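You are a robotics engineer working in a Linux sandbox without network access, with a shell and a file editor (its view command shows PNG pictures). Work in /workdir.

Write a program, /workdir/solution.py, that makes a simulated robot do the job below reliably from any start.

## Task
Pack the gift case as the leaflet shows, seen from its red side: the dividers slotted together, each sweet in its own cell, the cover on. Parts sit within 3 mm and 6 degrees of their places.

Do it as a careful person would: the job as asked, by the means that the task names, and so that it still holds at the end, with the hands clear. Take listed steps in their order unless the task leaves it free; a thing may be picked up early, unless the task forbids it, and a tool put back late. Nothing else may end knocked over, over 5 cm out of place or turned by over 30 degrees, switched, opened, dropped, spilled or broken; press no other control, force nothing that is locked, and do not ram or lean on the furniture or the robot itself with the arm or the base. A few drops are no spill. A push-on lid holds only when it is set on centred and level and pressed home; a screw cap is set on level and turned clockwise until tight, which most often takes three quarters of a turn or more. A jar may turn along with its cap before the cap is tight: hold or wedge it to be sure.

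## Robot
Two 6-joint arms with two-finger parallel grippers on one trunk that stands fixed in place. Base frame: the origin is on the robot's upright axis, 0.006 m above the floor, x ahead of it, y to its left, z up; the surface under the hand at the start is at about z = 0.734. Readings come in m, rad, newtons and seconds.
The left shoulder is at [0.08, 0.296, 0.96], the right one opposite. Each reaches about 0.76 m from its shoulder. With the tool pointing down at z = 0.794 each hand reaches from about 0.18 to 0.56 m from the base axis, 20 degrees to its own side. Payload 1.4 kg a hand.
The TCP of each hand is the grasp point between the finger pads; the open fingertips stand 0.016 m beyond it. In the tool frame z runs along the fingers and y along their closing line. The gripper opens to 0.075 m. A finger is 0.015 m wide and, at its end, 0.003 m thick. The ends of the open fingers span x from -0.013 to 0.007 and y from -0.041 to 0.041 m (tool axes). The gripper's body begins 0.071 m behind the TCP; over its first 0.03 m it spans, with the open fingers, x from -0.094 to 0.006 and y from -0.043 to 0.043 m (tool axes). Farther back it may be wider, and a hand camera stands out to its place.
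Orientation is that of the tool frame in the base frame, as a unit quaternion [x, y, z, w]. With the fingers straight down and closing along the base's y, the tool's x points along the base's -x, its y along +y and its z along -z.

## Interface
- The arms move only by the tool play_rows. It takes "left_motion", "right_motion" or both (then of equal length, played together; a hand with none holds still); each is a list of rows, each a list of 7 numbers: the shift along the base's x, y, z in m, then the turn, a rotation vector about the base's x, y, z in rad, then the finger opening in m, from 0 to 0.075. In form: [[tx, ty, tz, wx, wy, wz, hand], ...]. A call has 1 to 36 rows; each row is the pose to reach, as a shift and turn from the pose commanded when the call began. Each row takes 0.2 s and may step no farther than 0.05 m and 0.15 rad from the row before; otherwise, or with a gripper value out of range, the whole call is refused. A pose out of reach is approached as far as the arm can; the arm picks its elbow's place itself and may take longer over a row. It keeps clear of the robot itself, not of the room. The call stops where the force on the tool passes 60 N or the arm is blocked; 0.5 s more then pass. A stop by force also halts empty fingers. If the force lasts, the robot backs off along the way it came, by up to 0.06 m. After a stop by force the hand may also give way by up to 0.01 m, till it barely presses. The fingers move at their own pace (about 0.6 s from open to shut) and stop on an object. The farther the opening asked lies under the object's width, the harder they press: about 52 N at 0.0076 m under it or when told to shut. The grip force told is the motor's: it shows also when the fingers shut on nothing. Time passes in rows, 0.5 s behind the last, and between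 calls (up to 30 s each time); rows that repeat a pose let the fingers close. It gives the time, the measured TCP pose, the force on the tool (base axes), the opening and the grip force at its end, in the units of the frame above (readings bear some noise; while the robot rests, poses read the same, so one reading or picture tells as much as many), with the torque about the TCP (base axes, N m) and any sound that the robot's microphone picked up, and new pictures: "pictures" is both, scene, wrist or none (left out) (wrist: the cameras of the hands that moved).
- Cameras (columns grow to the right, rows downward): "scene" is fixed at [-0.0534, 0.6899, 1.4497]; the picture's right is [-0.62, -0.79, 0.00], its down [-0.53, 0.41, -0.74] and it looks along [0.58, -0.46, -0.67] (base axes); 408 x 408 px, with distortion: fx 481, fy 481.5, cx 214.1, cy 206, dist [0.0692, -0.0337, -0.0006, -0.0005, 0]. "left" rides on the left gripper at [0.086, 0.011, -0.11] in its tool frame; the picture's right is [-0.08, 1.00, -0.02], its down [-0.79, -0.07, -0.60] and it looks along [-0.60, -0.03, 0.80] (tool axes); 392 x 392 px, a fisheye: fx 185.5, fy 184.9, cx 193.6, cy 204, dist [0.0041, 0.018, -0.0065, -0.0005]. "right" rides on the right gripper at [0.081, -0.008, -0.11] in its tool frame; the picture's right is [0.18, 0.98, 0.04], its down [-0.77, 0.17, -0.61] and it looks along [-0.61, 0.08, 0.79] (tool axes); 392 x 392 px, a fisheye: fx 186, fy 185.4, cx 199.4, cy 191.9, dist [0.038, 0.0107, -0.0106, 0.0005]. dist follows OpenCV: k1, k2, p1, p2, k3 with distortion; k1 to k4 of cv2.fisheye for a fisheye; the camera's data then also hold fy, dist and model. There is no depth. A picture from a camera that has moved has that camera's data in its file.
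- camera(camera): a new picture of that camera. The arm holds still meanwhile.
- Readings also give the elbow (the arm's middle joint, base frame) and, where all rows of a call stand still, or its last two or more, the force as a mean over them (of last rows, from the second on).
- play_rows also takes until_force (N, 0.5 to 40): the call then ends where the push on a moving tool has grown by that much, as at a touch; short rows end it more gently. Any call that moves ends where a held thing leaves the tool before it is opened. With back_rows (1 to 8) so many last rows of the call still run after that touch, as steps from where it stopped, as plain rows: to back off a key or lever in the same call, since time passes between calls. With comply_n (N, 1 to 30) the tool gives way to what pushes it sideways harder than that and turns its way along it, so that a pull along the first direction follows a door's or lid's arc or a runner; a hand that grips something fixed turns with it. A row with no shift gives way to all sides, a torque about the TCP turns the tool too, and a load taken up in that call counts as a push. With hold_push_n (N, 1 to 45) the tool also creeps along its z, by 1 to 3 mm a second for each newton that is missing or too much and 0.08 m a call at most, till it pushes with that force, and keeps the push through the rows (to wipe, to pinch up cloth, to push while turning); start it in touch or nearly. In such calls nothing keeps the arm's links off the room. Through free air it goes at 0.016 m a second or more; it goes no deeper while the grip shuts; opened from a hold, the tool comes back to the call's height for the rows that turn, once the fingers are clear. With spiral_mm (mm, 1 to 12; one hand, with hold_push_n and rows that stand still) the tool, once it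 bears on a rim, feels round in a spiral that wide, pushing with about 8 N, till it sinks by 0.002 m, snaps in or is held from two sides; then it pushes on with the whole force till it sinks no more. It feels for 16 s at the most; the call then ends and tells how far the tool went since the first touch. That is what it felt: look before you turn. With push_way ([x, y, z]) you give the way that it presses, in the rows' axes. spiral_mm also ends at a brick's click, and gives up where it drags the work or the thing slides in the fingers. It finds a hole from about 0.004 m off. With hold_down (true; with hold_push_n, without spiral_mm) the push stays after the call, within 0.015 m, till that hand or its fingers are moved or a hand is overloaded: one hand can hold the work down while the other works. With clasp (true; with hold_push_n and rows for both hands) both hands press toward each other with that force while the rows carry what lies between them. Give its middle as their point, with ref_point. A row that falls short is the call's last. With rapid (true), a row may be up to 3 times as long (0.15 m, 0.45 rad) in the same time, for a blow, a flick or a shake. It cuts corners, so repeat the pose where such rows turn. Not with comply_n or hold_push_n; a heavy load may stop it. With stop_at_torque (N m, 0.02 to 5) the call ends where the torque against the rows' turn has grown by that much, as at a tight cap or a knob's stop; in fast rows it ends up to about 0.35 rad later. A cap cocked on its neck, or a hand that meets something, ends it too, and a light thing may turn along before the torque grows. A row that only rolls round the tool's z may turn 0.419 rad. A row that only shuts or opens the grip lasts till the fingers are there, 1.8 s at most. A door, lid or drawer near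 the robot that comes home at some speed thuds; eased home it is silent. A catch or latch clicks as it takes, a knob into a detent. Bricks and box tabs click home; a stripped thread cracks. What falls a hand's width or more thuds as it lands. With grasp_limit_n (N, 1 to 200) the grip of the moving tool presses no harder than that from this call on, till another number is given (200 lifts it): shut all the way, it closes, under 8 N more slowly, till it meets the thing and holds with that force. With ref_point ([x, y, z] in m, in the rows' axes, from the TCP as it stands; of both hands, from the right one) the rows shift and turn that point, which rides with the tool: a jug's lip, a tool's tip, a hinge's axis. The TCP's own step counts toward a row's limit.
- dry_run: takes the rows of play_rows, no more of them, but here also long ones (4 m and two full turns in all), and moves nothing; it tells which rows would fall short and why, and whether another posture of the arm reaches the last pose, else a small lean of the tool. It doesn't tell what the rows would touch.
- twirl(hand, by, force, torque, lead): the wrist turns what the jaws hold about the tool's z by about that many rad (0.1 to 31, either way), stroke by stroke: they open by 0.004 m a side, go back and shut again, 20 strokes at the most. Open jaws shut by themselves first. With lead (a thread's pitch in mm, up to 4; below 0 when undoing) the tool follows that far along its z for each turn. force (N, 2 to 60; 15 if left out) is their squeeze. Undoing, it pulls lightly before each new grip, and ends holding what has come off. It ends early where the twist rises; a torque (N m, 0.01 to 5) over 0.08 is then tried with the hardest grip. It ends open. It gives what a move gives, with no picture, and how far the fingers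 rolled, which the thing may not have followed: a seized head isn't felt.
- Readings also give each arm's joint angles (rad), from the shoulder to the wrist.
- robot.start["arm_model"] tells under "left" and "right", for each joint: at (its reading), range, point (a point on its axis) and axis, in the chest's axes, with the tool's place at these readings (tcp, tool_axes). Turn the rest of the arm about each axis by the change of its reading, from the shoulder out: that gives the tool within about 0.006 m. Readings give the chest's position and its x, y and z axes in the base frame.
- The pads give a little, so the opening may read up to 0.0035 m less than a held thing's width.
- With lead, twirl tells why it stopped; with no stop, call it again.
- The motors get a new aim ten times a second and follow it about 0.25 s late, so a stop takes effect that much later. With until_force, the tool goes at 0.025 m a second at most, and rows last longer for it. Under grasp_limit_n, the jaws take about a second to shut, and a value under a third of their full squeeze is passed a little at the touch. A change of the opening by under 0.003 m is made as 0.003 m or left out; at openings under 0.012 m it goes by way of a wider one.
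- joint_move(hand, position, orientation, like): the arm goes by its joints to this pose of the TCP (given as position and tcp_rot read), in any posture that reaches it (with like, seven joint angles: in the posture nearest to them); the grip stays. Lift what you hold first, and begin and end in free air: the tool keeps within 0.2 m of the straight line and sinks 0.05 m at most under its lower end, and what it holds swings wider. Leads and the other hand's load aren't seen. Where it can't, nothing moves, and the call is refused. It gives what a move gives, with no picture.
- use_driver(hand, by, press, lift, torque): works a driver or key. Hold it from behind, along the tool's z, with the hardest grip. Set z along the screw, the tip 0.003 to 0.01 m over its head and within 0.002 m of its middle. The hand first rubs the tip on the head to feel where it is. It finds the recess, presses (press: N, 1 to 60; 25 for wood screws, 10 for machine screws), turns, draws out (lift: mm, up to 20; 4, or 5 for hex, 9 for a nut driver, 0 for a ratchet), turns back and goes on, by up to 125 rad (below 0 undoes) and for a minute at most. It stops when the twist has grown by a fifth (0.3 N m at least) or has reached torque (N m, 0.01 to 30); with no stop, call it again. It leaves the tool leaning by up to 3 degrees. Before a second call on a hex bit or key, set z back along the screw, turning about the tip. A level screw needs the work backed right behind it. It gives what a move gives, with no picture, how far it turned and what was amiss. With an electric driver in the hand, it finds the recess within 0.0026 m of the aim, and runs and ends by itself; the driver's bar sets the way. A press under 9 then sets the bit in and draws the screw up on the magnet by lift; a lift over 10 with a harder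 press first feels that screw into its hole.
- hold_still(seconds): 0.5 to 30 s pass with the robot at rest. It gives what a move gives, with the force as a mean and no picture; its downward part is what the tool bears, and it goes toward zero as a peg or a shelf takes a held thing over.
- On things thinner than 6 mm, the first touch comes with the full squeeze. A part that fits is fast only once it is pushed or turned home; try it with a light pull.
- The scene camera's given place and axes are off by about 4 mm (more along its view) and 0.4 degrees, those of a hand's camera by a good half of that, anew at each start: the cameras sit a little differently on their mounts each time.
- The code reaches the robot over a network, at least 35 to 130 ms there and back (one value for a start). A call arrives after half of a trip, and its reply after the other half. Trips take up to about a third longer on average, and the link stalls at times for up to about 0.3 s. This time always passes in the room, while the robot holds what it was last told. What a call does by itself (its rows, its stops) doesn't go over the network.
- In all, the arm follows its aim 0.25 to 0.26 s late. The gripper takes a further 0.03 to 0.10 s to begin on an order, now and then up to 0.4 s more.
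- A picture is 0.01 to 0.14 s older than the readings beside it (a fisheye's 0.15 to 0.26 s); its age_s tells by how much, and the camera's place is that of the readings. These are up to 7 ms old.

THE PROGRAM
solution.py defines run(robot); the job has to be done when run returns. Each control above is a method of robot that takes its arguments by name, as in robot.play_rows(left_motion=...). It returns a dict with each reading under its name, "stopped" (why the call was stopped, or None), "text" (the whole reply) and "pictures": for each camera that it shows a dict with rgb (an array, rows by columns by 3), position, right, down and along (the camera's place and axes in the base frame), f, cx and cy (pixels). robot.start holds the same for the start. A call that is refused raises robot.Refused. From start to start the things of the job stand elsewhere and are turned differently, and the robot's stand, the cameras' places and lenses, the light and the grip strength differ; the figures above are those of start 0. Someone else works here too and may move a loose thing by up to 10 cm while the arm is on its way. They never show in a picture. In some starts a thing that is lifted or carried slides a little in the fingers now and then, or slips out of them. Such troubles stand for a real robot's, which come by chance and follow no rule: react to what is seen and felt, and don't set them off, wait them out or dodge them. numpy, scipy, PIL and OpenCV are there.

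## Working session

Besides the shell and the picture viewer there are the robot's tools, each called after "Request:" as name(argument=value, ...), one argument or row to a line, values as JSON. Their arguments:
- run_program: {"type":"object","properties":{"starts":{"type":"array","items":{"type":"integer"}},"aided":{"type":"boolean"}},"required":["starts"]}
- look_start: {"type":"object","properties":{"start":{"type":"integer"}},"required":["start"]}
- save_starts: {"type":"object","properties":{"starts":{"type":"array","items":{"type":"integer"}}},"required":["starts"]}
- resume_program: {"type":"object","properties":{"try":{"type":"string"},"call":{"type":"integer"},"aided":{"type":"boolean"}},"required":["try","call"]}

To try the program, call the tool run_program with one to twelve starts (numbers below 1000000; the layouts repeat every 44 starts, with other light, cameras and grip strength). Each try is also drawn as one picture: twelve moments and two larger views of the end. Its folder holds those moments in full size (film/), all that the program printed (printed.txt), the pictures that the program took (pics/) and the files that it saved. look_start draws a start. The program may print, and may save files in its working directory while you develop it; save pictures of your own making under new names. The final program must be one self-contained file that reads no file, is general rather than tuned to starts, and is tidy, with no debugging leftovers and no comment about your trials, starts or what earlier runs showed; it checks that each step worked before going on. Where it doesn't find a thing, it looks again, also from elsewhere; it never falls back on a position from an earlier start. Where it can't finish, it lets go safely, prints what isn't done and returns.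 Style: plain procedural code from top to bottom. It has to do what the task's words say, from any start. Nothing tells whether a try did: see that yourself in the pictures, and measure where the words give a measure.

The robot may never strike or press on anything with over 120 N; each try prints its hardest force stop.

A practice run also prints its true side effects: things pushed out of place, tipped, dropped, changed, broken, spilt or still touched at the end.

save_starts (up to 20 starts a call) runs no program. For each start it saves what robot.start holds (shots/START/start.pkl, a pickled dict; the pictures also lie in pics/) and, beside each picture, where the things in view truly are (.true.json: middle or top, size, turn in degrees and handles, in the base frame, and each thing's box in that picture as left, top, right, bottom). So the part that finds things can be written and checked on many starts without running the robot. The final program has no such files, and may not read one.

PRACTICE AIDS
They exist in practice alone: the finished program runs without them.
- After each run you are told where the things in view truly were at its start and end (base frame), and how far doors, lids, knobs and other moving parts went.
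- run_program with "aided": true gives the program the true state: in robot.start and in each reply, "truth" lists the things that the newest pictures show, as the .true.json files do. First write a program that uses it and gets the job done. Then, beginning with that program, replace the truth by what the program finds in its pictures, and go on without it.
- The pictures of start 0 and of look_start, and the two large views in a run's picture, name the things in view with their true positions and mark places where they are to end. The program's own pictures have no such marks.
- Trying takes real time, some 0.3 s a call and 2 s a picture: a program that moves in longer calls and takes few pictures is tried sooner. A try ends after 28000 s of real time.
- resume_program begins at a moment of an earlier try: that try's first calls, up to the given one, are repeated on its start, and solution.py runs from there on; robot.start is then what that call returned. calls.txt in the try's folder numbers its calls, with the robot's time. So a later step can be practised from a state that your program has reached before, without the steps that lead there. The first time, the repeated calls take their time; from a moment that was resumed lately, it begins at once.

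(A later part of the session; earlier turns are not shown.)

```bash
cd /workdir && ls && wc -l src/* x.py dbg.py dev.py && cat src/00_head.py src/10_geometry.py src/20_models.py
```

```text
__pycache__
base0.py
build.sh
cal.pkl
dbg.py
dev.py
kin.py
lib.py
mont.py
old_30_edges.py
pics
runs
shots
show.py
solution.py
src
start0
t1.py
t10.py
t2.py
t3.py
t4.py
t5.py
t6.py
t7.py
t8.py
t9.py
truth.py
v
vis0.py
x.py
x1.py
xbase.py
    6 src/00_head.py
  171 src/10_geometry.py
   97 src/20_models.py
  168 src/30_edges.py
  113 src/40_estimate.py
  152 src/50_motion.py
  158 src/70_dividers.py
   30 x.py
   35 dbg.py
   53 dev.py
  983 total
import cv2
import numpy as np
from scipy.optimize import least_squares
from scipy.spatial import ConvexHull
from scipy.spatial.transform import Rotation

# ---------------------------------------------------------------- rigid motions

MM = 0.001
DEG = np.pi / 180


def turn(v):
    return Rotation.from_rotvec(np.reshape(v, (-1, 3))).as_matrix().reshape(np.shape(v) + (3,))


def turn_vector(R):
    return Rotation.from_matrix(R.reshape(-1, 3, 3)).as_rotvec().reshape(R.shape[:-1])


def pose(R=np.eye(3), p=(0, 0, 0)):
    R, p = np.asarray(R), np.asarray(p)
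    T = np.zeros(np.broadcast_shapes(R.shape[:-2], p.shape[:-1]) + (4, 4))
    T[..., :3, :3], T[..., :3, 3], T[..., 3, 3] = R, p, 1
    return T


def shift(x=0.0, y=0.0, z=0.0):
    return pose(p=np.stack(np.broadcast_arrays(x, y, z), -1))


def spin(axis, angle):
    """The turn about the x, y or z axis; angle may be an array."""
    i, j = {"x": (1, 2), "y": (2, 0), "z": (0, 1)}[axis]
    T = np.tile(np.eye(4), np.shape(angle) + (1, 1))
    T[..., i, i] = T[..., j, j] = np.cos(angle)
    T[..., j, i] = np.sin(angle)
    T[..., i, j] = -np.sin(angle)
    return T


def inverse(T):
    R = np.swapaxes(T[..., :3, :3], -1, -2)
    return pose(R, -(R @ T[..., :3, 3:])[..., 0])


def carry(T, X):
    return np.asarray(X) @ T[:3, :3].T + T[:3, 3]


def from_six(x):
    return pose(turn(x[..., 3:6]), x[..., :3])


def to_six(T):
    return np.concatenate([T[..., :3, 3], turn_vector(T[..., :3, :3])], -1)


def unit(v):
    return v / (np.linalg.norm(v, axis=-1, keepdims=True) + 1e-12)


def heading(T):
    return np.arctan2(T[1, 0], T[0, 0])


def wrap(angle, period=2 * np.pi):
    return (angle + period / 2) % period - period / 2


def pointing(yaw, pitch=0.0, lean=0.0):
    """The tool pointing down, its camera facing yaw, its fingers swung ahead by pitch and to the left by lean."""
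    return spin("z", yaw) @ spin("x", lean) @ spin("y", np.pi - np.asarray(pitch))


# ---------------------------------------------------------------- cameras

def project(picture, X):
    k = picture["dist"]
    x, y, z = X[..., 0], X[..., 1], X[..., 2]
    if picture["model"] == "fisheye":
        r = np.hypot(x, y) + 1e-12
        t = np.arctan2(r, z)
        t2 = np.minimum(t * t, 2.2)
        s = t * (1 + t2 * (k[0] + t2 * (k[1] + t2 * (k[2] + t2 * k[3])))) / r
        a, b = x * s, y * s
    else:
        x, y = x / np.maximum(z, MM), y / np.maximum(z, MM)
        r2 = np.minimum(x * x + y * y, 1)
        s = 1 + r2 * (k[0] + r2 * (k[1] + r2 * k[4]))
        a = x * s + 2 * k[2] * x * y + k[3] * (r2 + 2 * x * x)
        b = y * s + k[2] * (r2 + 2 * y * y) + 2 * k[3] * x * y
    return np.stack([picture["f"] * a + picture["cx"], picture["fy"] * b + picture["cy"]], -1)


def rays(picture, uv):
    """Unit directions, in the camera's axes, of the pixels of a hand's fisheye."""
    uv, k = np.asarray(uv, float), picture["dist"]
    a = (uv[..., 0] - picture["cx"]) / picture["f"]
    b = (uv[..., 1] - picture["cy"]) / picture["fy"]
    t = d = np.hypot(a, b) + 1e-12
    for _ in range(10):
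        t2 = np.minimum(t * t, 2.2)
        t = d / (1 + t2 * (k[0] + t2 * (k[1] + t2 * (k[2] + t2 * k[3]))))
    return np.stack([a / d * np.sin(t), b / d * np.sin(t), np.cos(t)], -1)


def camera_pose(picture):
    U, _, V = np.linalg.svd(np.c_[picture["right"], picture["down"], picture["along"]])
    return pose(U @ V, picture["position"])


def sample(image, uv, method=cv2.INTER_LINEAR):
    if uv.size == 0:
        return np.zeros(uv.shape[:-1] + image.shape[2:], image.dtype)
    grid = np.clip(uv, -9, 9999).reshape(len(uv), -1, 2).astype(np.float32)
    layers = image.reshape(image.shape[:2] + (-1,))
    values = [cv2.remap(layers[..., k], grid, None, method) for k in range(layers.shape[2])]
    return np.stack(values, -1).reshape(uv.shape[:-1] + image.shape[2:])


# ---------------------------------------------------------------- arm kinematics

def arm_links(start, hand):
    """Link lengths and joint limits, taken from the arm model."""
    model = start["arm_model"][hand]
    point, axis = np.array(model["point"]), np.array(model["axis"])
    tool = np.array(model["tool_axes"])
    wrist = point[5] + axis[5] * ((point[4] - point[5]) @ axis[5])
    upper, fore = point[3] - point[1], point[4] - point[3]
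    limits = np.delete(np.array(model["range"]), 2, 0)
    return {
        "side": 1 if hand == "right" else -1,
        "root": np.r_[point[0, :2], start["chest position"][2] + point[1, 2]],
        "offset": np.linalg.norm((point[1] - point[0])[:2]),
        "upper": np.linalg.norm(upper),
        "fore": np.linalg.norm(fore),
        "crank": model["at"][3] - np.arccos(unit(upper) @ unit(fore)),
        "wrist": np.linalg.norm(wrist - point[4]),
        "tcp": tool @ (np.array(model["tcp"]) - wrist) * [1, 0, 1],
        "low": limits[:, 0],
        "high": limits[:, 1],
    }


def tool_at(links, q):
    """Tool pose for joint angles (arrays of them too)."""
    q1, q2, q3, q4, q5, q6 = np.moveaxis(q, -1, 0)
    side = links["side"]
    angles = np.stack([q2, q2 + q3 - links["crank"], q2 + q3 + q4], -1)
    lengths = [links["upper"], links["fore"], links["wrist"]]
    return (shift(*links["root"]) @ spin("z", side * q1)
            @ shift(links["offset"] + np.sin(angles) @ lengths, 0, np.cos(angles) @ lengths)
            @ spin("y", angles[..., 2]) @ spin("x", side * (q5 - np.pi / 2)) @ spin("z", side * q6)
            @ shift(*links["tcp"]))


def joints_for(links, T):
    """Joint angles for tool poses, and the room (in m; 0.2 m to a radian) that is left to the nearest limit."""
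    side = links["side"]
    wrist = T[..., :3, 3] - T[..., :3, :3] @ links["tcp"] - links["root"]
    azimuth = np.arctan2(wrist[..., 1], wrist[..., 0])
    R = spin("z", -azimuth) @ T
    pitch = np.arctan2(R[..., 0, 2], R[..., 2, 2]) % (2 * np.pi)
    q5 = np.pi / 2 - side * np.arcsin(np.clip(R[..., 1, 2], -1, 1))
    q6 = side * np.arctan2(R[..., 1, 0], R[..., 1, 1])
    out = np.hypot(wrist[..., 0], wrist[..., 1]) - links["offset"] - links["wrist"] * np.sin(pitch)
    up = wrist[..., 2] - links["wrist"] * np.cos(pitch)
    a, b, span = links["upper"], links["fore"], np.hypot(out, up)
    bend = np.arccos(np.clip((span ** 2 - a * a - b * b) / (2 * a * b), -1, 1))
    q2 = np.arctan2(out, up) - np.arctan2(b * np.sin(bend), a + b * np.cos(bend))
    q3 = bend + links["crank"]
    q = np.stack([side * azimuth, q2, q3, pitch - q2 - q3, q5, q6], -1)
    room = 0.2 * np.minimum(q - links["low"], links["high"] - q).min(-1)
    return q, np.minimum(room, a + b - span)


# ---------------------------------------------------------------- shapes of the parts (mm, at size 1)

TABLE, WOOD, LINING, RED, GREEN, GOLD, RACK, FINGER, ANYTHING, OTHER = range(10)

# Looks of each material against the table (see looks_of): on level faces, on upright faces, and how much they vary.
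MATERIALS = np.array([[[0.04, -0.06, -0.3], [0.04, -0.06, -0.3], [0.08, 0.14, 0.9]],
                      [[0.18, -0.28, 0.05], [0.26, -0.5, -0.65], [0.1, 0.22, 0.3]],
                      [[0.05, -0.08, 0.0], [0.05, -0.08, 0.0], [0.07, 0.11, 0.3]],
                      [[1.0, -0.2, -0.9], [1.1, -0.3, -1.4], [0.45, 0.35, 0.3]],
                      [[-0.6, -0.28, -0.7], [-0.6, -0.45, -1.5], [0.4, 0.35, 0.3]],
                      [[0.2, -1.0, -0.1], [0.3, -1.5, -1.1], [0.15, 0.6, 0.3]],
                      [[0.27, -0.4, -0.2], [0.35, -0.6, -0.9], [0.16, 0.35, 0.3]],
                      [[0.0, 0.0, -1.0], [0.0, 0.0, -1.0], [0.3, 0.3, 0.3]],
                      [[0.08, -0.15, 0.0], [0.08, -0.15, 0.0], [0.22, 0.3, 0.7]],
                      [[0.0, 0.0, 0.0], [0.0, 0.0, 0.0], [9, 9, 9]]])

CASE_INNER, CASE_OUTER, CASE_FLOOR, CASE_STEP, CASE_TOP = 82.9, 92.0, 5.8, 18.3, 27.1
CELL = 56.2
DIVIDER_LENGTH = {GREEN: 169.5, GOLD: 164.0}
DIVIDER_HEIGHT, DIVIDER_THICKNESS, NOTCH = 20.2, 3.0, 4.0
RACK_SIZE, RACK_SLOTS, RACK_SEAT = (112.5, 201.0, 12.0), (-45.2, -15.1, 15.1, 45.2), 6.0


def box(x, y, z):
    return np.array([[a, b, c] for a in x for b in y for c in z], float)


def make_model(solids, size=1.0, spacing=4.0, around=TABLE):
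    """Bounding planes and edge points of convex solids, each given as its corners and its material."""
    planes, points, tangents = [], [], []
    for corners, material in solids:
        sides = np.unique(ConvexHull(corners).equations.round(5), axis=0)
        planes.append(sides * [1, 1, 1, size * MM])
        touches = (np.abs(corners @ sides[:, :3].T + sides[:, 3]) < 0.01).astype(int)
        for i, j in zip(*np.nonzero(np.triu(touches @ touches.T >= 2, 1))):
            edge = corners[j] - corners[i]
            count = max(2, round(np.linalg.norm(edge) / spacing)) if material != OTHER else 0
            points.append(corners[i] + (np.arange(count)[:, None] + 0.5) / max(count, 1) * edge)
            tangents.append(np.tile(unit(edge), (count, 1)))
    most = max(map(len, planes))
    points, first = np.unique(np.concatenate(points).round(3), axis=0, return_index=True)
    return {"planes": np.array([np.resize(p, (most, 4)) for p in planes]),
            "materials": np.array([material for _, material in solids]), "around": around,
            "points": points * size * MM, "tangents": np.concatenate(tangents)[first]}


def placed(solids, T):
    """The solids moved by a pose whose shift is in mm."""
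    return [(carry(T, corners), material) for corners, material in solids]


def mitred_walls(profile, materials):
    wall = np.array([[-r, s * r, z] for r, z in profile for s in (1, -1)], float)
    return [(carry(spin("z", k * np.pi / 2), wall), material) for k, material in enumerate(materials)]


def case_solids():
    """The case and the corner blocks that hold it: the origin is on the table, x points away from the red side."""
    rim = [(CASE_INNER, 3), (CASE_INNER, CASE_TOP), (86.6, CASE_TOP), (88, 25.1), (88, 3)]
    step = [(r, z) for r in (88, CASE_OUTER) for z in (CASE_FLOOR, CASE_STEP)]
    foot = [(r, z) for r in (88, CASE_OUTER) for z in (0, CASE_FLOOR)]
    solids = mitred_walls(rim, [WOOD] * 4) + mitred_walls(step, [RED] + [WOOD] * 3) + mitred_walls(foot, [WOOD] * 4)
    solids.append((box((-CASE_INNER, CASE_INNER), (-CASE_INNER, CASE_INNER), (0, CASE_FLOOR)), LINING))
    block = [(box((64, 106), (92, 106), (0, 10)), OTHER), (box((92, 106), (64, 106), (0, 10)), OTHER)]
    return solids + [solid for k in range(4) for solid in placed(block, spin("z", k * np.pi / 2))]


def divider_solids(material):
    """A divider along x, its origin in the middle of its lower edge; green is notched above, gold below."""
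    end, half, thick = DIVIDER_LENGTH[material] / 2, DIVIDER_HEIGHT / 2, (-DIVIDER_THICKNESS / 2, DIVIDER_THICKNESS / 2)
    whole, notched = ((0, half), (half, 2 * half)) if material == GREEN else ((half, 2 * half), (0, half))
    near, far = (CELL - NOTCH) / 2, (CELL + NOTCH) / 2
    pieces = [box(x, thick, notched) for x in ((-end, -far), (-near, near), (far, end))]
    return [(corners, material) for corners in pieces + [box((-end, end), thick, whole)]]


def rack_solids():
    x, y, z = RACK_SIZE
    return [(box((-x / 2, x / 2), (-y / 2, y / 2), (0, z)), RACK)]


def fingertip_solids(opening):
    """The ends of both fingers in tool axes; the opening is in mm."""
    tip = np.r_[box((6, -4.4), (0, 2.65), [15]), box((6, -30), (0, 7.5), [-12])] + [0, opening / 2, 0]
    return [(tip * [1, s, 1], FINGER) for s in (1, -1)] + [(box((-40, 7), (-50, 50), (-14, -11.5)), OTHER)]


def hand_solids(opening):
    """Corners of the fingers and the gripper's body in tool axes (m)."""
    tip = [[6, 0, 16], [6, 3, 16], [-7, 0, 16], [-7, 3, 16]]
    waist = [[6, 1.5, -15], [6, 8, -15], [-36, 1.5, -15], [-36, 8, -15]]
    root = [[6, 4, -69], [6, 24, -49], [6, 24, -69], [-60, 3, -39], [-60, 18, -39], [-60, 4, -69], [-60, 24, -69]]
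    finger = [np.array(tip + waist), np.array(waist + root), box((-95, -60), (4, 24), (-69, -48))]
    solids = [(part * MM + [0, opening / 2, 0]) * [1, s, 1] for part in finger for s in (1, -1)]
    return solids + [box((-95, 6), (-50, 50), (-90, -63)) * MM, box((-75, -14), (-33, 33), (-190, -90)) * MM]
```

```bash
cd /workdir && cat src/30_edges.py src/40_estimate.py
```

```text
# ---------------------------------------------------------------- fitting shapes to the edges in a picture

def prepare(picture, mount=None, opening=0.075):
    """Adds hue, brightness and a mask of the pixels that neither the lens rim nor the hand takes up."""
    view = dict(picture, image=picture["rgb"].astype(np.float32))
    height, width = view["image"].shape[:2]
    hidden = np.zeros((height, width), np.uint8)
    hidden[[0, -1]] = hidden[:, [0, -1]] = 1
    if mount is not None:
        v, u = np.mgrid[:height, :width]
        hidden[np.hypot(u - view["cx"], v - view["cy"]) > LENS_RIM * view["f"]] = 1
        for corners in hand_solids(opening):
            paint(hidden, view, carry(inverse(mount), corners))
    view["free"] = (cv2.dilate(hidden, cv2.getStructuringElement(cv2.MORPH_ELLIPSE, (7, 7))) == 0).astype(np.float32)
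    looks = looks_of(cv2.GaussianBlur(view["image"], (0, 0), 0.7))
    plain = looks[(view["free"] > 0) & (looks[..., 2] > 3.7) & (looks[..., 2] < 5.45) & (np.abs(looks[..., :2]).max(2) < 0.45)]
    grey = np.median(plain, 0) if len(plain) else np.array([0, 0, 4.8])
    for reach in (0.12, 0.07, 0.05):
        near = plain[np.linalg.norm((plain - grey)[:, :2], axis=1) < reach]
        grey = np.median(near, 0) if len(near) else grey
    view["looks"], view["grey"] = (looks - grey).astype(np.float32), grey
    return view


def looks_of(colour):
    """Colours as log(red / green), log(blue / green) and log brightness."""
    return np.log(np.maximum(colour, 0) + 8) @ np.array([[1, 0, 1 / 3], [-1, -1, 1 / 3], [0, 1, 1 / 3]], np.float32)


LENS_RIM = 1.14


def paint(mask, view, corners):
    """Fills the outline of a convex solid, given by its corners in the camera's axes."""
    share = np.linspace(0, 0.5, 4)[:, None, None, None]
    points = (corners[:, None] * (1 - share) + corners[None] * share).reshape(-1, 3)
    outline = cv2.convexHull(project(view, points).astype(np.float32))
    cv2.fillConvexPoly(mask, outline.round().astype(np.int32), 1)


def cast(model, origin, directions):
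    """For each ray: how far along it the model is hit, and on what (twice the material, plus 1 if upright)."""
    planes = model["planes"]
    depth = -(planes[..., :3] @ origin + planes[..., 3])
    slope = (directions @ planes[..., :3].reshape(-1, 3).T).reshape(len(directions), *depth.shape) + 1e-15
    t = depth / slope
    entering = np.where(slope < 0, t, -np.inf)
    enter, leave = entering.max(2), np.where(slope > 0, t, np.inf).min(2)
    enter = np.where((enter < leave) & (enter > 0), enter, np.inf)
    ray, which = np.arange(len(directions)), enter.argmin(1)
    hit = np.isfinite(enter[ray, which])
    upright = planes[which, entering[ray, which].argmax(1), 2] < 0.5
    return enter[ray, which], np.where(hit, 2 * model["materials"][which] + upright, 2 * model["around"])


def visible_edges(view, model, T, apart=1.5):
    """The edge points of a model, at pose T in the camera's axes, that show, with the looks of their two sides."""
    eye = inverse(T)[:3, 3]
    X, tangents = model["points"], model["tangents"]
    keep = sample(view["free"], project(view, carry(T, X))) > 0.99
    keep[keep] = cast(model, eye, X[keep] - eye)[0] > 0.9995
    X, tangents = X[keep], tangents[keep]
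    sight = X - eye
    pixel = unit(np.cross(sight, tangents)) * np.linalg.norm(sight, axis=1, keepdims=True) / view["f"]
    faces = np.array([cast(model, eye, sight + k * pixel)[1] for k in (-apart, -0.05, 0.05, apart)])
    same = np.diff(faces, axis=0) == 0
    uv = project(view, carry(T, X))
    along = unit(project(view, carry(T, X + 0.1 * MM * tangents)) - uv)
    normal = along[:, ::-1] * [-1, 1]
    normal *= np.sign(((project(view, carry(T, X + pixel)) - uv) * normal).sum(1, keepdims=True))
    edges = {"points": X, "normal": normal, "alone": same[0] & same[2], "sides": faces[[0, 3]].T}
    return chosen(edges, ~same[1] & (faces // 2 != OTHER).all(0))


def chosen(edges, keep):
    return {key: value[keep] for key, value in edges.items()}


def profiles(image, uv, normal, offsets):
    along = normal[:, None, ::-1] * [-1, 1]
    line = uv[:, None] + offsets[:, None] * normal[:, None]
    return sum(sample(image, line + k * along, cv2.INTER_CUBIC) for k in (-1.5, -0.5, 0.5, 1.5)) / 4


def edge_candidates(view, edges, T, reach, most):
    """The colour steps along each edge's normal: their offsets in pixels and how well each suits the edge's looks."""
    uv, normal = project(view, carry(T, edges["points"])), edges["normal"]
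    offsets = np.arange(-reach - 2, reach + 2.1, 0.5)
    colour = profiles(view["image"], uv, normal, offsets)
    step = np.linalg.norm(colour[:, 4:-2] - colour[:, 2:-4] + (colour[:, 5:-1] - colour[:, 1:-5]) / 2, axis=2) / 2
    a, b, c = step[:, :-2], step[:, 1:-1], step[:, 2:]
    place = offsets[4:-4] + 0.5 * np.clip(0.5 * (a - c) / np.minimum(a - 2 * b + c, -1e-9), -1, 1)
    strength = np.where((b >= a) & (b > c), b, 0) / (2 + 0.07 * colour[:, 4:-4].mean(2))
    seen = looks_of(colour) - view["grey"]
    before, after = seen[:, 1:-7], seen[:, 7:-1]
    looks, spread = MATERIALS[np.divmod(edges["sides"], 2)], MATERIALS[edges["sides"] // 2, 2]
    change = (looks[:, 1] - looks[:, 0])[:, None]
    weight = change / np.array([0.1, 0.15, 0.3]) ** 2 * (spread.sum(1) < 1.1)[:, None]
    rise = ((after - before) * weight).sum(2) / ((change * weight).sum(2) + 0.5)
    odd = sum((((side - looks[:, None, k]) / spread[:, None, k])[..., :2] ** 2).sum(2)
              for k, side in enumerate((before, after)))
    free = sample(view["free"], uv[:, None] + place[..., None] * normal[:, None])
    merit = strength ** 2 / (1 + strength ** 2) * np.clip(rise / 0.5, 0, 1) / (1 + (odd / 6) ** 2) * free
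    best = np.argsort(-merit, axis=1)[:, :most]
    return np.take_along_axis(place, best, 1), np.take_along_axis(merit, best, 1)


def edge_slopes(view, edges, T):
    """How far each edge moves along its normal, in pixels, per shift and turn of the model."""
    P = carry(T, edges["points"])
    uv = project(view, P)
    slope = np.stack([((project(view, P + 1e-5 * T[:3, k]) - uv) * edges["normal"]).sum(1) for k in range(3)], 1) / 1e-5
    return np.c_[slope, np.cross(edges["points"], slope)]


def settle(x, J, place, merit, stiffness, prior, widths):
    """Draws each of many trial motions x toward the edge candidates near it; gives them with their scores."""
    outer = (J[:, :, None] * J[:, None, :]).reshape(len(J), -1)
    place, merit = place.astype(np.float32), merit.astype(np.float32)
    for width in widths:
        miss = place - (x @ J.T).astype(np.float32)[:, :, None]
        near = merit * np.exp(-0.5 * (miss / width) ** 2)
        total = near.sum(2)
        gain = EDGE_WEIGHT / (total + 0.3) / (0.5 * width) ** 2
        information = ((gain * total) @ outer).reshape(len(x), len(prior), len(prior))
        pull = (gain * (near * miss).sum(2)) @ J + (prior - x) @ stiffness
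        x = x + np.linalg.solve(information + stiffness, pull[..., None])[..., 0]
    score = 4 * EDGE_WEIGHT * near.max(2).sum(1) - 0.5 * (((x - prior) @ stiffness) * (x - prior)).sum(1)
    return x, score, information, near.max(2)


EDGE_WEIGHT = 0.1


def leeway(shift_by, turn_by, about=(0, 0, 0)):
    """The weight for a pose that may be off by so much shift, and so much turn about the given point."""
    A = np.eye(6)
    A[:3, 3:] = np.cross(np.eye(3), about).T
    A /= np.r_[np.ones(3) * shift_by, np.ones(3) * turn_by][:, None]
    return A.T @ A


def fit_pose(view, model, expected, stiffness):
    """The model's pose in the camera's axes, how well it is fixed, and the share of its edges that were found."""
    random, T, reach = np.random.default_rng(0), expected, None
    for stage in range(4):
        edges = visible_edges(view, model, T)
        count = len(edges["points"])
        edges = chosen(edges, edges["alone"] if stage == 3 else random.permutation(count)[:200])
        if len(edges["points"]) < 8:
            return {"pose": T, "information": np.zeros((6, 6)), "share": 0.0}
        J, prior = edge_slopes(view, edges, T), to_six(inverse(T) @ expected)
        if stage == 0:
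            reach = np.clip(np.ceil(2.5 * np.sqrt((J * np.linalg.solve(stiffness, J.T).T).sum(1).mean())), 6, 36)
        else:
            reach = (0, 10, 7, 2)[stage]
        place, merit = edge_candidates(view, edges, T, reach, 4 if stage < 3 else 2)
        x, hops = np.zeros((1, 6)), ((reach / 2, 4), (4, 3), (2.5,), ())[stage]
        for hop in hops:
            root = np.linalg.cholesky(np.linalg.inv(stiffness + 6 * J.T @ J / len(J) / hop ** 2))
            x = np.r_[x, x[random.integers(len(x), size=60)] + random.normal(size=(60, 6)) @ root.T]
            x, score, _, _ = settle(x, J, place, merit, stiffness, prior, np.geomspace(max(hop / 2.5, 1), 0.8, 6))
            x = x[np.argsort(-score)[:3]]
        x, _, information, near = settle(x[:1], J, place, merit, stiffness, prior, [0.8] * 3 + [0.6] * 3)
        T = T @ from_six(x[0])
    return {"pose": T, "information": information[0], "share": np.mean(near[0] > 0.2), "edges": edges, "near": near[0]}


# ---------------------------------------------------------------- one Kalman filter for the arms' errors and the things' places

# Each arm has 18 entries: the misplacement of its base, its joints' offsets, and their passing play and flex.
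# Each thing has 4: x, y, height over the table and heading. "item" is the sweet or cover that is being worked on.
HANDS = ("left", "right")
SLOT = {"left": 0, "right": 18, "size": 36, "table": 37, "case": 38, "rack": 42, "item": 46}
BACKLASH = np.array([0.125, 0, 0, 0, 0.05, 0]) * DEG
SLACK = np.array([0.08, 0.08, 0.12, 0.2, 0.12, 0.12]) * DEG
WORKPLACE = shift(0.5, 0, 0.734)


def begin(robot):
    """The record of all that is known about the robot and the job."""
    start = robot.start
    arm_spread = np.r_[np.array([7, 7, 5]) * MM, np.array([0.4, 0.5, 0.3, 0.4, 0.5, 0.5, 2, 1.5, 3]) * DEG, SLACK]
    job = {"robot": robot, "state": np.zeros(50), "doubt": np.diag(np.r_[arm_spread, arm_spread, 0.05, 0.01, np.zeros(12)] ** 2)}
    job["state"][[SLOT["size"], SLOT["table"]]] = 1, WORKPLACE[2, 3]
    for hand in HANDS:
        links, tool = arm_links(start, hand), read_pose(start, hand)
        job[hand] = {"links": links, "aim": tool, "synced": True, "joints": joints_for(links, tool)[0],
                     "opening": 0.075, "width": start[hand + "_grip_width"], "load": [],
                     "mount": inverse(tool) @ camera_pose(start["pictures"][hand])}
    return job


def read_pose(reply, hand):
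    return pose(Rotation.from_quat(reply[hand + "_tcp_rot"]).as_matrix(), reply[hand + "_position"])


def note_readings(job, reply):
    """Takes in new readings; the farther an arm has moved, the less is known of its play and flex."""
    for hand in HANDS:
        arm, k = job[hand], SLOT[hand] + 12 + np.arange(6)
        joints = joints_for(arm["links"], read_pose(reply, hand))[0]
        moved = joints - arm["joints"]
        arm["joints"], arm["width"] = joints, reply[hand + "_grip_width"]
        kept = np.exp(-np.linalg.norm(moved) / 0.8 - np.abs(moved) / (0.3 * DEG) * (BACKLASH > 0))
        play = np.clip(job["state"][k] - moved, np.minimum(-BACKLASH, kept * job["state"][k]), np.maximum(BACKLASH, kept * job["state"][k]))
        job["state"][k] = np.where(BACKLASH > 0, play, kept * job["state"][k])
        job["doubt"][k] *= kept[:, None]
        job["doubt"][:, k] *= kept
        job["doubt"][k, k] += (1 - kept ** 2) * SLACK ** 2


def suppose(job, thing, place, spread):
    """Forgets where a thing was, and starts anew from a rough place."""
    k = SLOT[thing] + np.arange(4)
    job["state"][k] = place
    job["doubt"][k] = job["doubt"][:, k] = 0
    job["doubt"][k, k] = np.square(spread)


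def place_of(job, thing):
    return job["state"][SLOT[thing]:SLOT[thing] + 4].copy()


def mm(job):
    """The length in m of one mm of the shapes."""
    return job["state"][SLOT["size"]] * MM


def thing_pose(job, thing, state=None):
    state = job["state"] if state is None else state
    x, y, z, yaw = state.T[SLOT[thing]:SLOT[thing] + 4]
    return shift(x, y, z + state.T[SLOT["table"]]) @ spin("z", yaw)


def on(job, thing, T):
    """A pose given in a thing's own axes and mm, in the base frame."""
    return thing_pose(job, thing) @ pose(T[..., :3, :3], T[..., :3, 3] * mm(job))


def arm_errors(state, hand):
    own = state[..., SLOT[hand]:SLOT[hand] + 18]
    return WORKPLACE @ from_six(own) @ inverse(WORKPLACE), own[..., 6:12] + own[..., 12:]


def tool_pose(job, hand, joints=None, state=None):
    """Where the tool truly is at these joint readings."""
    base, offsets = arm_errors(job["state"] if state is None else state, hand)
    return base @ tool_at(job[hand]["links"], (job[hand]["joints"] if joints is None else joints) + offsets)


def joints_at(job, hand, T):
    """The joint readings at which the tool truly has this pose, and the room left there."""
    links = job[hand]["links"]
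    base, offsets = arm_errors(job["state"], hand)
    q, room = joints_for(links, inverse(base) @ T)
    q = q - offsets
    return q, np.minimum(room, 0.2 * np.minimum(q - links["low"], links["high"] - q).min(-1))


def eye_pose(job, view, state=None):
    return tool_pose(job, view["hand"], view["joints"], state) @ job[view["hand"]]["mount"]


def locate(job, view, thing, model, least=0.35):
    """Fits a thing's model to the newest view and, if it is found there, corrects the estimates."""
    states = job["state"] + 1e-5 * np.eye(len(job["state"]) + 1, len(job["state"]), -1)
    seen = inverse(eye_pose(job, view, states)) @ thing_pose(job, thing, states)
    seen[:, :3, 3] /= states[:, [SLOT["size"]]]
    H = to_six(inverse(seen[0]) @ seen[1:]).T / 1e-5
    stiffness = np.linalg.inv(H @ job["doubt"] @ H.T + np.linalg.inv(leeway(0.25 * MM, 0.1 * DEG)))
    fit = fit_pose(view, model, seen[0], stiffness)
    DEBUG(job, view, fit, seen[0], thing)
    if fit["share"] >= least:
        gain = job["doubt"] @ H.T @ stiffness
        learnt = np.linalg.inv(stiffness) - np.linalg.inv(stiffness + fit["information"])
        job["state"] += gain @ to_six(inverse(seen[0]) @ fit["pose"])
        job["doubt"] -= gain @ (learnt + learnt.T) / 2 @ gain.T
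    return fit["share"] >= least
```

```bash
cd /workdir && cat src/50_motion.py src/70_dividers.py
```

```text
# ---------------------------------------------------------------- moving and looking

class Trouble(Exception):
    """A step could not be done."""


def rows_of(arm, poses, openings):
    aim = arm["aim"]
    turns = turn_vector(poses[:, :3, :3] @ aim[:3, :3].T)
    return np.c_[poses[:, :3, 3] - aim[:3, 3], turns, np.clip(openings, 0, 0.075)].tolist()


def play(job, hand, path, opening=None, **options):
    """Moves a hand through these joint readings, one row each. Tells whether it got to the end."""
    arm, links = job[hand], job[hand]["links"]
    low = np.maximum(links["low"], [-9, -9, links["crank"] + 0.1, -9, -9, -9])
    poses = tool_at(links, np.clip(np.r_[path, path[-1:]], low + 0.003, links["high"] - 0.003))
    openings = np.broadcast_to(arm["opening"] if opening is None else opening, len(path))
    openings = np.r_[openings, openings[-1]]
    for part in np.array_split(np.arange(len(poses)), (len(poses) + 35) // 36):
        reply = job["robot"].play_rows(**{hand + "_motion": rows_of(arm, poses[part], openings[part])}, **options)
        note_readings(job, reply)
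        DEBUG(job, hand, reply, poses[part[-1]])
        arm["aim"], arm["opening"] = poses[part[-1]], openings[part[-1]]
        if reply["stopped"] or "out of reach" in reply["text"]:
            arm["aim"], arm["synced"] = read_pose(reply, hand), False
            return False
    return True


def aimed_joints(job, hand):
    return joints_for(job[hand]["links"], job[hand]["aim"])[0]


def aimed_pose(job, hand):
    return tool_pose(job, hand, aimed_joints(job, hand))


def between(A, B, step):
    """Poses along the straight way from A to B, at most a step apart."""
    way, spun = B[:3, 3] - A[:3, 3], turn_vector(B[:3, :3] @ A[:3, :3].T)
    count = int(max(np.linalg.norm(way), 0.3 * np.linalg.norm(spun)) / step) + 1
    share = np.arange(1, count + 1)[:, None] / count
    return pose(turn(share * spun) @ A[:3, :3], A[:3, 3] + share * way)


def glide(job, hand, targets, step=0.012, **options):
    """Moves the tool along straight lines through the target poses."""
    corners = [aimed_pose(job, hand), *targets]
    poses = np.concatenate([between(A, B, step) for A, B in zip(corners, corners[1:])])
    return play(job, hand, joints_at(job, hand, poses)[0], **options)


def rise(job, hand, height, **options):
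    return glide(job, hand, [shift(z=height) @ tool_pose(job, hand)], **options)


def grip(job, hand, opening, rows=4, **options):
    """Opens or shuts the fingers with the arm at rest, and gives the width that they reach."""
    play(job, hand, np.tile(aimed_joints(job, hand), (rows, 1)), opening, **options)
    return job[hand]["width"]


def travel(job, hand, target, **options):
    """Swings the arm by its joints, through free air, without sinking on the way."""
    arm = job[hand]
    if not arm["synced"]:
        here = tool_at(arm["links"], arm["joints"])
        try:
            note_readings(job, job["robot"].joint_move(
                hand=hand, position=here[:3, 3].tolist(), orientation=Rotation.from_matrix(here[:3, :3]).as_quat().tolist(),
                like=np.insert(arm["joints"], 2, 0).tolist()))
            arm["aim"], arm["synced"] = here, True
        except job["robot"].Refused:
            pass
    first, last = aimed_joints(job, hand), joints_at(job, hand, target)[0]
    sketch = tool_at(arm["links"], np.linspace(first, last, 11))
    count = int(15 * np.linalg.norm(to_six(inverse(sketch[:-1]) @ sketch[1:]) / np.repeat([0.042, 0.13], 3), axis=1).max()) + 2
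    share = np.arange(1, count + 1) / count
    share = share ** 2 * (3 - 2 * share)
    path = first + share[:, None] * (last - first)
    poses = tool_at(arm["links"], path)
    poses[:, 2, 3] = np.maximum(poses[:, 2, 3], np.interp(share, [0, 1], sketch[[0, -1], 2, 3]))
    raised, room = joints_for(arm["links"], poses)
    return play(job, hand, np.where(room[:, None] > 0, raised, path), **options)


def steer(job, hand, target, within, tries=5):
    """Works the soft joints toward a pose until the tool is within so much of it, sideways, upward and in its turn."""
    for attempt in range(tries + 1):
        tool = tool_pose(job, hand)
        off = target[:3, 3] - tool[:3, 3]
        errors = np.hypot(*off[:2]), abs(off[2]), np.linalg.norm(to_six(inverse(tool) @ target)[3:])
        if np.all(np.less(errors, within)):
            return True
        wanted = joints_at(job, hand, target)[0]
        lead = np.clip(aimed_joints(job, hand) - wanted + 0.8 * (wanted - job[hand]["joints"]), -0.035, 0.035)
        if attempt == tries or not play(job, hand, (wanted + lead)[None]):
            return False


def look(job, hand):
    """A new picture from a hand's camera."""
    arm = job[hand]
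    view = prepare(job["robot"].camera(camera=hand)["pictures"][hand], arm["mount"], arm["width"])
    view.update(hand=hand, joints=arm["joints"])
    DEBUG(job, view)
    return view


def park(job, hand):
    side = 1 if hand == "left" else -1
    spot = shift(0.25, 0.45 * side, 1.0) @ pointing(0.5 * side)
    if np.linalg.norm((tool_pose(job, hand) - spot)[:3, 3]) > 0.03:
        travel(job, hand, spot)


def make_way(job, hand):
    park(job, "left" if hand == "right" else "right")


def viewpoint(job, hand, point, distance, swing=0.0):
    """The tool pose within reach from which the camera looks most steeply at a point, clear of the fingers."""
    way = point - job[hand]["links"]["root"]
    slant, turned = (a.ravel() for a in np.meshgrid(np.arange(16, 57, 4) * DEG, swing * np.array([1, 0.5, 0])))
    yaw = np.arctan2(way[1], way[0]) + turned
    eye = point + distance * np.c_[-np.sin(slant) * np.cos(yaw), -np.sin(slant) * np.sin(yaw), np.cos(slant)]
    tools = shift(*eye.T) @ pointing(yaw, slant - 12 * DEG) @ shift(*-job[hand]["mount"][:3, 3])
    room = joints_at(job, hand, tools)[1]
    if room.max() < 0.004 and distance < 0.5:
        return viewpoint(job, hand, point, distance + 0.04, swing)
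    return tools[np.argmin(slant - np.abs(turned) - 1000 * np.minimum(room, 0.004))]


def past_load(job, view):
    """The view without the pixels that the thing in the hand takes up."""
    arm, hidden = job[view["hand"]], np.zeros(view["free"].shape, np.uint8)
    for corners in arm["load"]:
        paint(hidden, view, carry(inverse(arm["mount"]), corners))
    return dict(view, free=view["free"] * (1 - cv2.dilate(hidden, np.ones((5, 5), np.uint8))))


def fit_held(job, view, model, held, stiffness):
    """Fits a thing in the fingers; gives its pose in tool axes and the share of its edges that were found."""
    mount, size = job[view["hand"]]["mount"], mm(job) / MM
    expected = inverse(mount) @ held
    expected[:3, 3] /= size
    fit = fit_pose(view, model, expected, stiffness)
    DEBUG(job, view, fit, expected, "held")
    return mount @ pose(fit["pose"][:3, :3], fit["pose"][:3, 3] * size), fit["share"]


# ---------------------------------------------------------------- dividers

FINGERTIP = 16 * MM
DIVIDER_SEATS = [(GREEN, shift(CELL / 2, 0, CASE_FLOOR) @ spin("z", np.pi / 2)),
                 (GREEN, shift(-CELL / 2, 0, CASE_FLOOR) @ spin("z", np.pi / 2)),
                 (GOLD, shift(0, CELL / 2, CASE_FLOOR)), (GOLD, shift(0, -CELL / 2, CASE_FLOOR))]


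def slot_pose(slot):
    return shift(RACK_SLOTS[slot], 0, RACK_SEAT) @ spin("z", np.pi / 2)


def rack_model(job):
    standing = [placed(divider_solids(material), slot_pose(slot)) for slot, material in job["racked"].items()]
    return make_model(sum(standing, rack_solids()))


def case_model(job):
    return make_model(case_solids() + job["packed"])


def plan_divider(job, source, seat):
    """Chooses hand and grip so that both places are within reach with as little lean of the divider as can be."""
    pitch, offset, side, lean = np.meshgrid(np.arange(-20, 36, 5) * DEG, np.array([-54, 0, 54]) * mm(job),
                                            [0, np.pi], np.arange(-24, 25) * DEG, indexing="ij")
    hold = shift(offset, 0, DIVIDER_HEIGHT * mm(job) - 9 * MM) @ pointing(0, pitch) @ shift(z=-FINGERTIP)
    plans = []
    for hand in HANDS:
        costs = []
        for place, weight in ((source, 1.5), (seat, 1.0)):
            tools = place @ spin("z", side) @ spin("x", lean) @ hold
            room = np.min([joints_at(job, hand, shift(z=z) @ tools)[1] for z in (-0.005, 0.04)], 0)
            cost = weight * np.abs(lean) / DEG + 150 * np.maximum(0.02 - room, 0) + 1000 * (room < 0.005)
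            costs.append(cost.reshape(*cost.shape[:2], -1))
        total = costs[0].min(2) + costs[1].min(2) + (np.abs(pitch - 5 * DEG) / (20 * DEG) + 40 * np.abs(offset))[..., 0, 0]
        best = np.unravel_index(total.argmin(), total.shape)
        ways = [(side[best].flat[cost[best].argmin()], lean[best].flat[cost[best].argmin()]) for cost in costs]
        plans.append((total[best], hand, hold[best][0, 0], ways))
    cost, hand, hold, ways = min(plans, key=lambda plan: plan[0])
    DEBUG(job, "plan", hand, cost, SIX(hold), np.degrees(ways).ravel())
    if cost >= 1000:
        raise Trouble("a divider or its place is out of reach")
    return hand, hold, ways


def divider_leeway(along, across, up, roll, tilt, yaw):
    return np.diag(1 / np.r_[np.array([along, across, up]) * MM, np.array([roll, tilt, yaw]) * DEG] ** 2)


def in_jaws(held):
    """The nearest pose of a divider that lies flat between the fingers."""
    across = np.array([0, np.sign(held[1, 1]), 0])
    along = unit(held[:3, 0] * [1, 0, 1])
    return pose(np.c_[along, across, np.cross(along, across)], held[:3, 3] * [1, 0, 1])


def take_divider(job, hand, model, thing, scene, source, lean, hold):
    """Grips the divider that stands at source in the rack or case and lifts it; gives its pose in tool axes."""
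    def grasp(height):
        return shift(z=height) @ on(job, thing, source) @ spin("x", lean) @ hold

    travel(job, hand, grasp(0.06), opening=0.02)
    if not locate(job, look(job, hand), thing, scene):
        return None
    glide(job, hand, [grasp(0.02)])
    if not locate(job, look(job, hand), thing, scene):
        return None
    glide(job, hand, [grasp(0)], 0.005)
    steer(job, hand, grasp(0), (1.5 * MM, 1 * MM, 0.8 * DEG))
    width = grip(job, hand, 0, grasp_limit_n=200)
    view = look(job, hand)
    locate(job, view, thing, scene)
    held = in_jaws(inverse(tool_pose(job, hand)) @ on(job, thing, source))
    if not 1 * MM < width < 4.5 * MM:
        grip(job, hand, 0.02)
        held = None
    glide(job, hand, [grasp(0.012)], 0.002)
    glide(job, hand, [grasp(0.06)])
    return held


def watch_divider(job, hand, material, model, held):
    """Looks at the divider in the hand and at the case under it; gives its pose in tool axes, or None if it is gone."""
    if job[hand]["width"] < 1 * MM:
        return None
    view = look(job, hand)
    seen, share = fit_held(job, view, model, in_jaws(held), divider_leeway(2, 0.4, 0.6, 0.4, 0.4, 0.4))
    held = seen if share > 0.3 else held
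    job[hand]["load"] = [carry(held, corners * mm(job)) for corners, _ in divider_solids(material)]
    locate(job, past_load(job, view), "case", case_model(job))
    return held


def insert_divider(job, hand, material, held, seat, lean, aside):
    """One try at the slots. Tells how high the divider still stands, in m.

    A soft arm that is pressed down slides away from its shoulder. So the divider is set down a little short of its
    slots, and slides over the edges until it drops in.
    """
    seat, top = on(job, "case", seat), (CASE_TOP - CASE_FLOOR) * mm(job)
    outward = unit((seat[:3, 3] - job[hand]["links"]["root"]) * [1, 1, 0])
    sideways = np.cross([0, 0, 1], outward)

    def height():
        DEBUG(job, "now", SIX(inverse(seat) @ tool_pose(job, hand) @ held))
        return (inverse(seat) @ tool_pose(job, hand) @ held)[2, 3]

    hover = shift(*(aside * sideways - 0.9 * MM * outward)) @ seat @ shift(z=top + 4 * MM) @ spin("x", lean) @ inverse(held)
    glide(job, hand, [hover], 0.004)
    steer(job, hand, hover, (0.7 * MM, 2.5 * MM, 0.4 * DEG), 3)
    above, first = aimed_pose(job, hand), height()
    now, pushed, stalls = first, 2 * MM, 0
    while now > 1 * MM and stalls < (5 if now < top - 4 * MM else 2) and job[hand]["width"] > 1 * MM:
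        depth = min(pushed + 4.5 * MM, first - now + 9 * MM)
        stalls = stalls + 1 if depth < pushed + 2 * MM else 0
        share = np.linspace(0, 1, 17 if stalls else 5)[1:, None]
        sway = 1.5 * MM * (stalls + 1) * bool(stalls) * np.sin(2 * np.pi * share) * sideways
        steps = sway - (pushed + share * (depth - pushed)) * [0, 0, 1]
        if not play(job, hand, joints_at(job, hand, shift(*steps.T) @ above)[0]):
            break
        now, pushed = height(), depth
    return now


def let_go(job, hand, opening, height=0.06):
    """Takes the push off the arm, opens the fingers and lifts the hand."""
    grip(job, hand, opening)
    job[hand]["load"] = []
    glide(job, hand, [shift(z=height) @ tool_pose(job, hand)], 0.008)


def pack_divider(job, material, seat):
    model = make_model(divider_solids(material), spacing=2, around=ANYTHING)
    slot = min(slot for slot in job["racked"] if job["racked"][slot] == material)
    thing, source, scene = "rack", slot_pose(slot), rack_model(job)
    hand, hold, ((side, lean), (seat_side, seat_lean)) = plan_divider(job, on(job, thing, source), on(job, "case", seat))
    make_way(job, hand)
    held = take_divider(job, hand, model, thing, scene, source @ spin("z", side), lean, hold)
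    if held is None:
        raise Trouble("no grip")
    del job["racked"][slot]
    turned = seat @ spin("z", seat_side)
    travel(job, hand, on(job, "case", turned) @ shift(z=0.06) @ spin("x", seat_lean) @ inverse(held))
    for aside in np.array([0, 0, 0.7, -0.7, 0, 1.4, -1.4, 0.7, -0.7]) * MM:
        glide(job, hand, [on(job, "case", turned) @ shift(z=0.036) @ spin("x", seat_lean) @ inverse(held)], 0.005)
        held = watch_divider(job, hand, material, model, held)
        if held is None:
            raise Trouble("lost")
        DEBUG(job, "try", SIX(hold @ held))
        if insert_divider(job, hand, material, held, turned, seat_lean, aside) < max(3 * MM, (19 - 0.5 / (abs(seat_lean) + 1e-6)) * mm(job)):
            break
    let_go(job, hand, 0.014)
    view = look(job, hand)
    seen, share = fit_held(job, view, model, inverse(tool_pose(job, hand)) @ on(job, "case", turned), leeway(2 * MM, 1 * DEG))
    job["packed"] += placed(divider_solids(material), seat)
    locate(job, view, "case", case_model(job))
```

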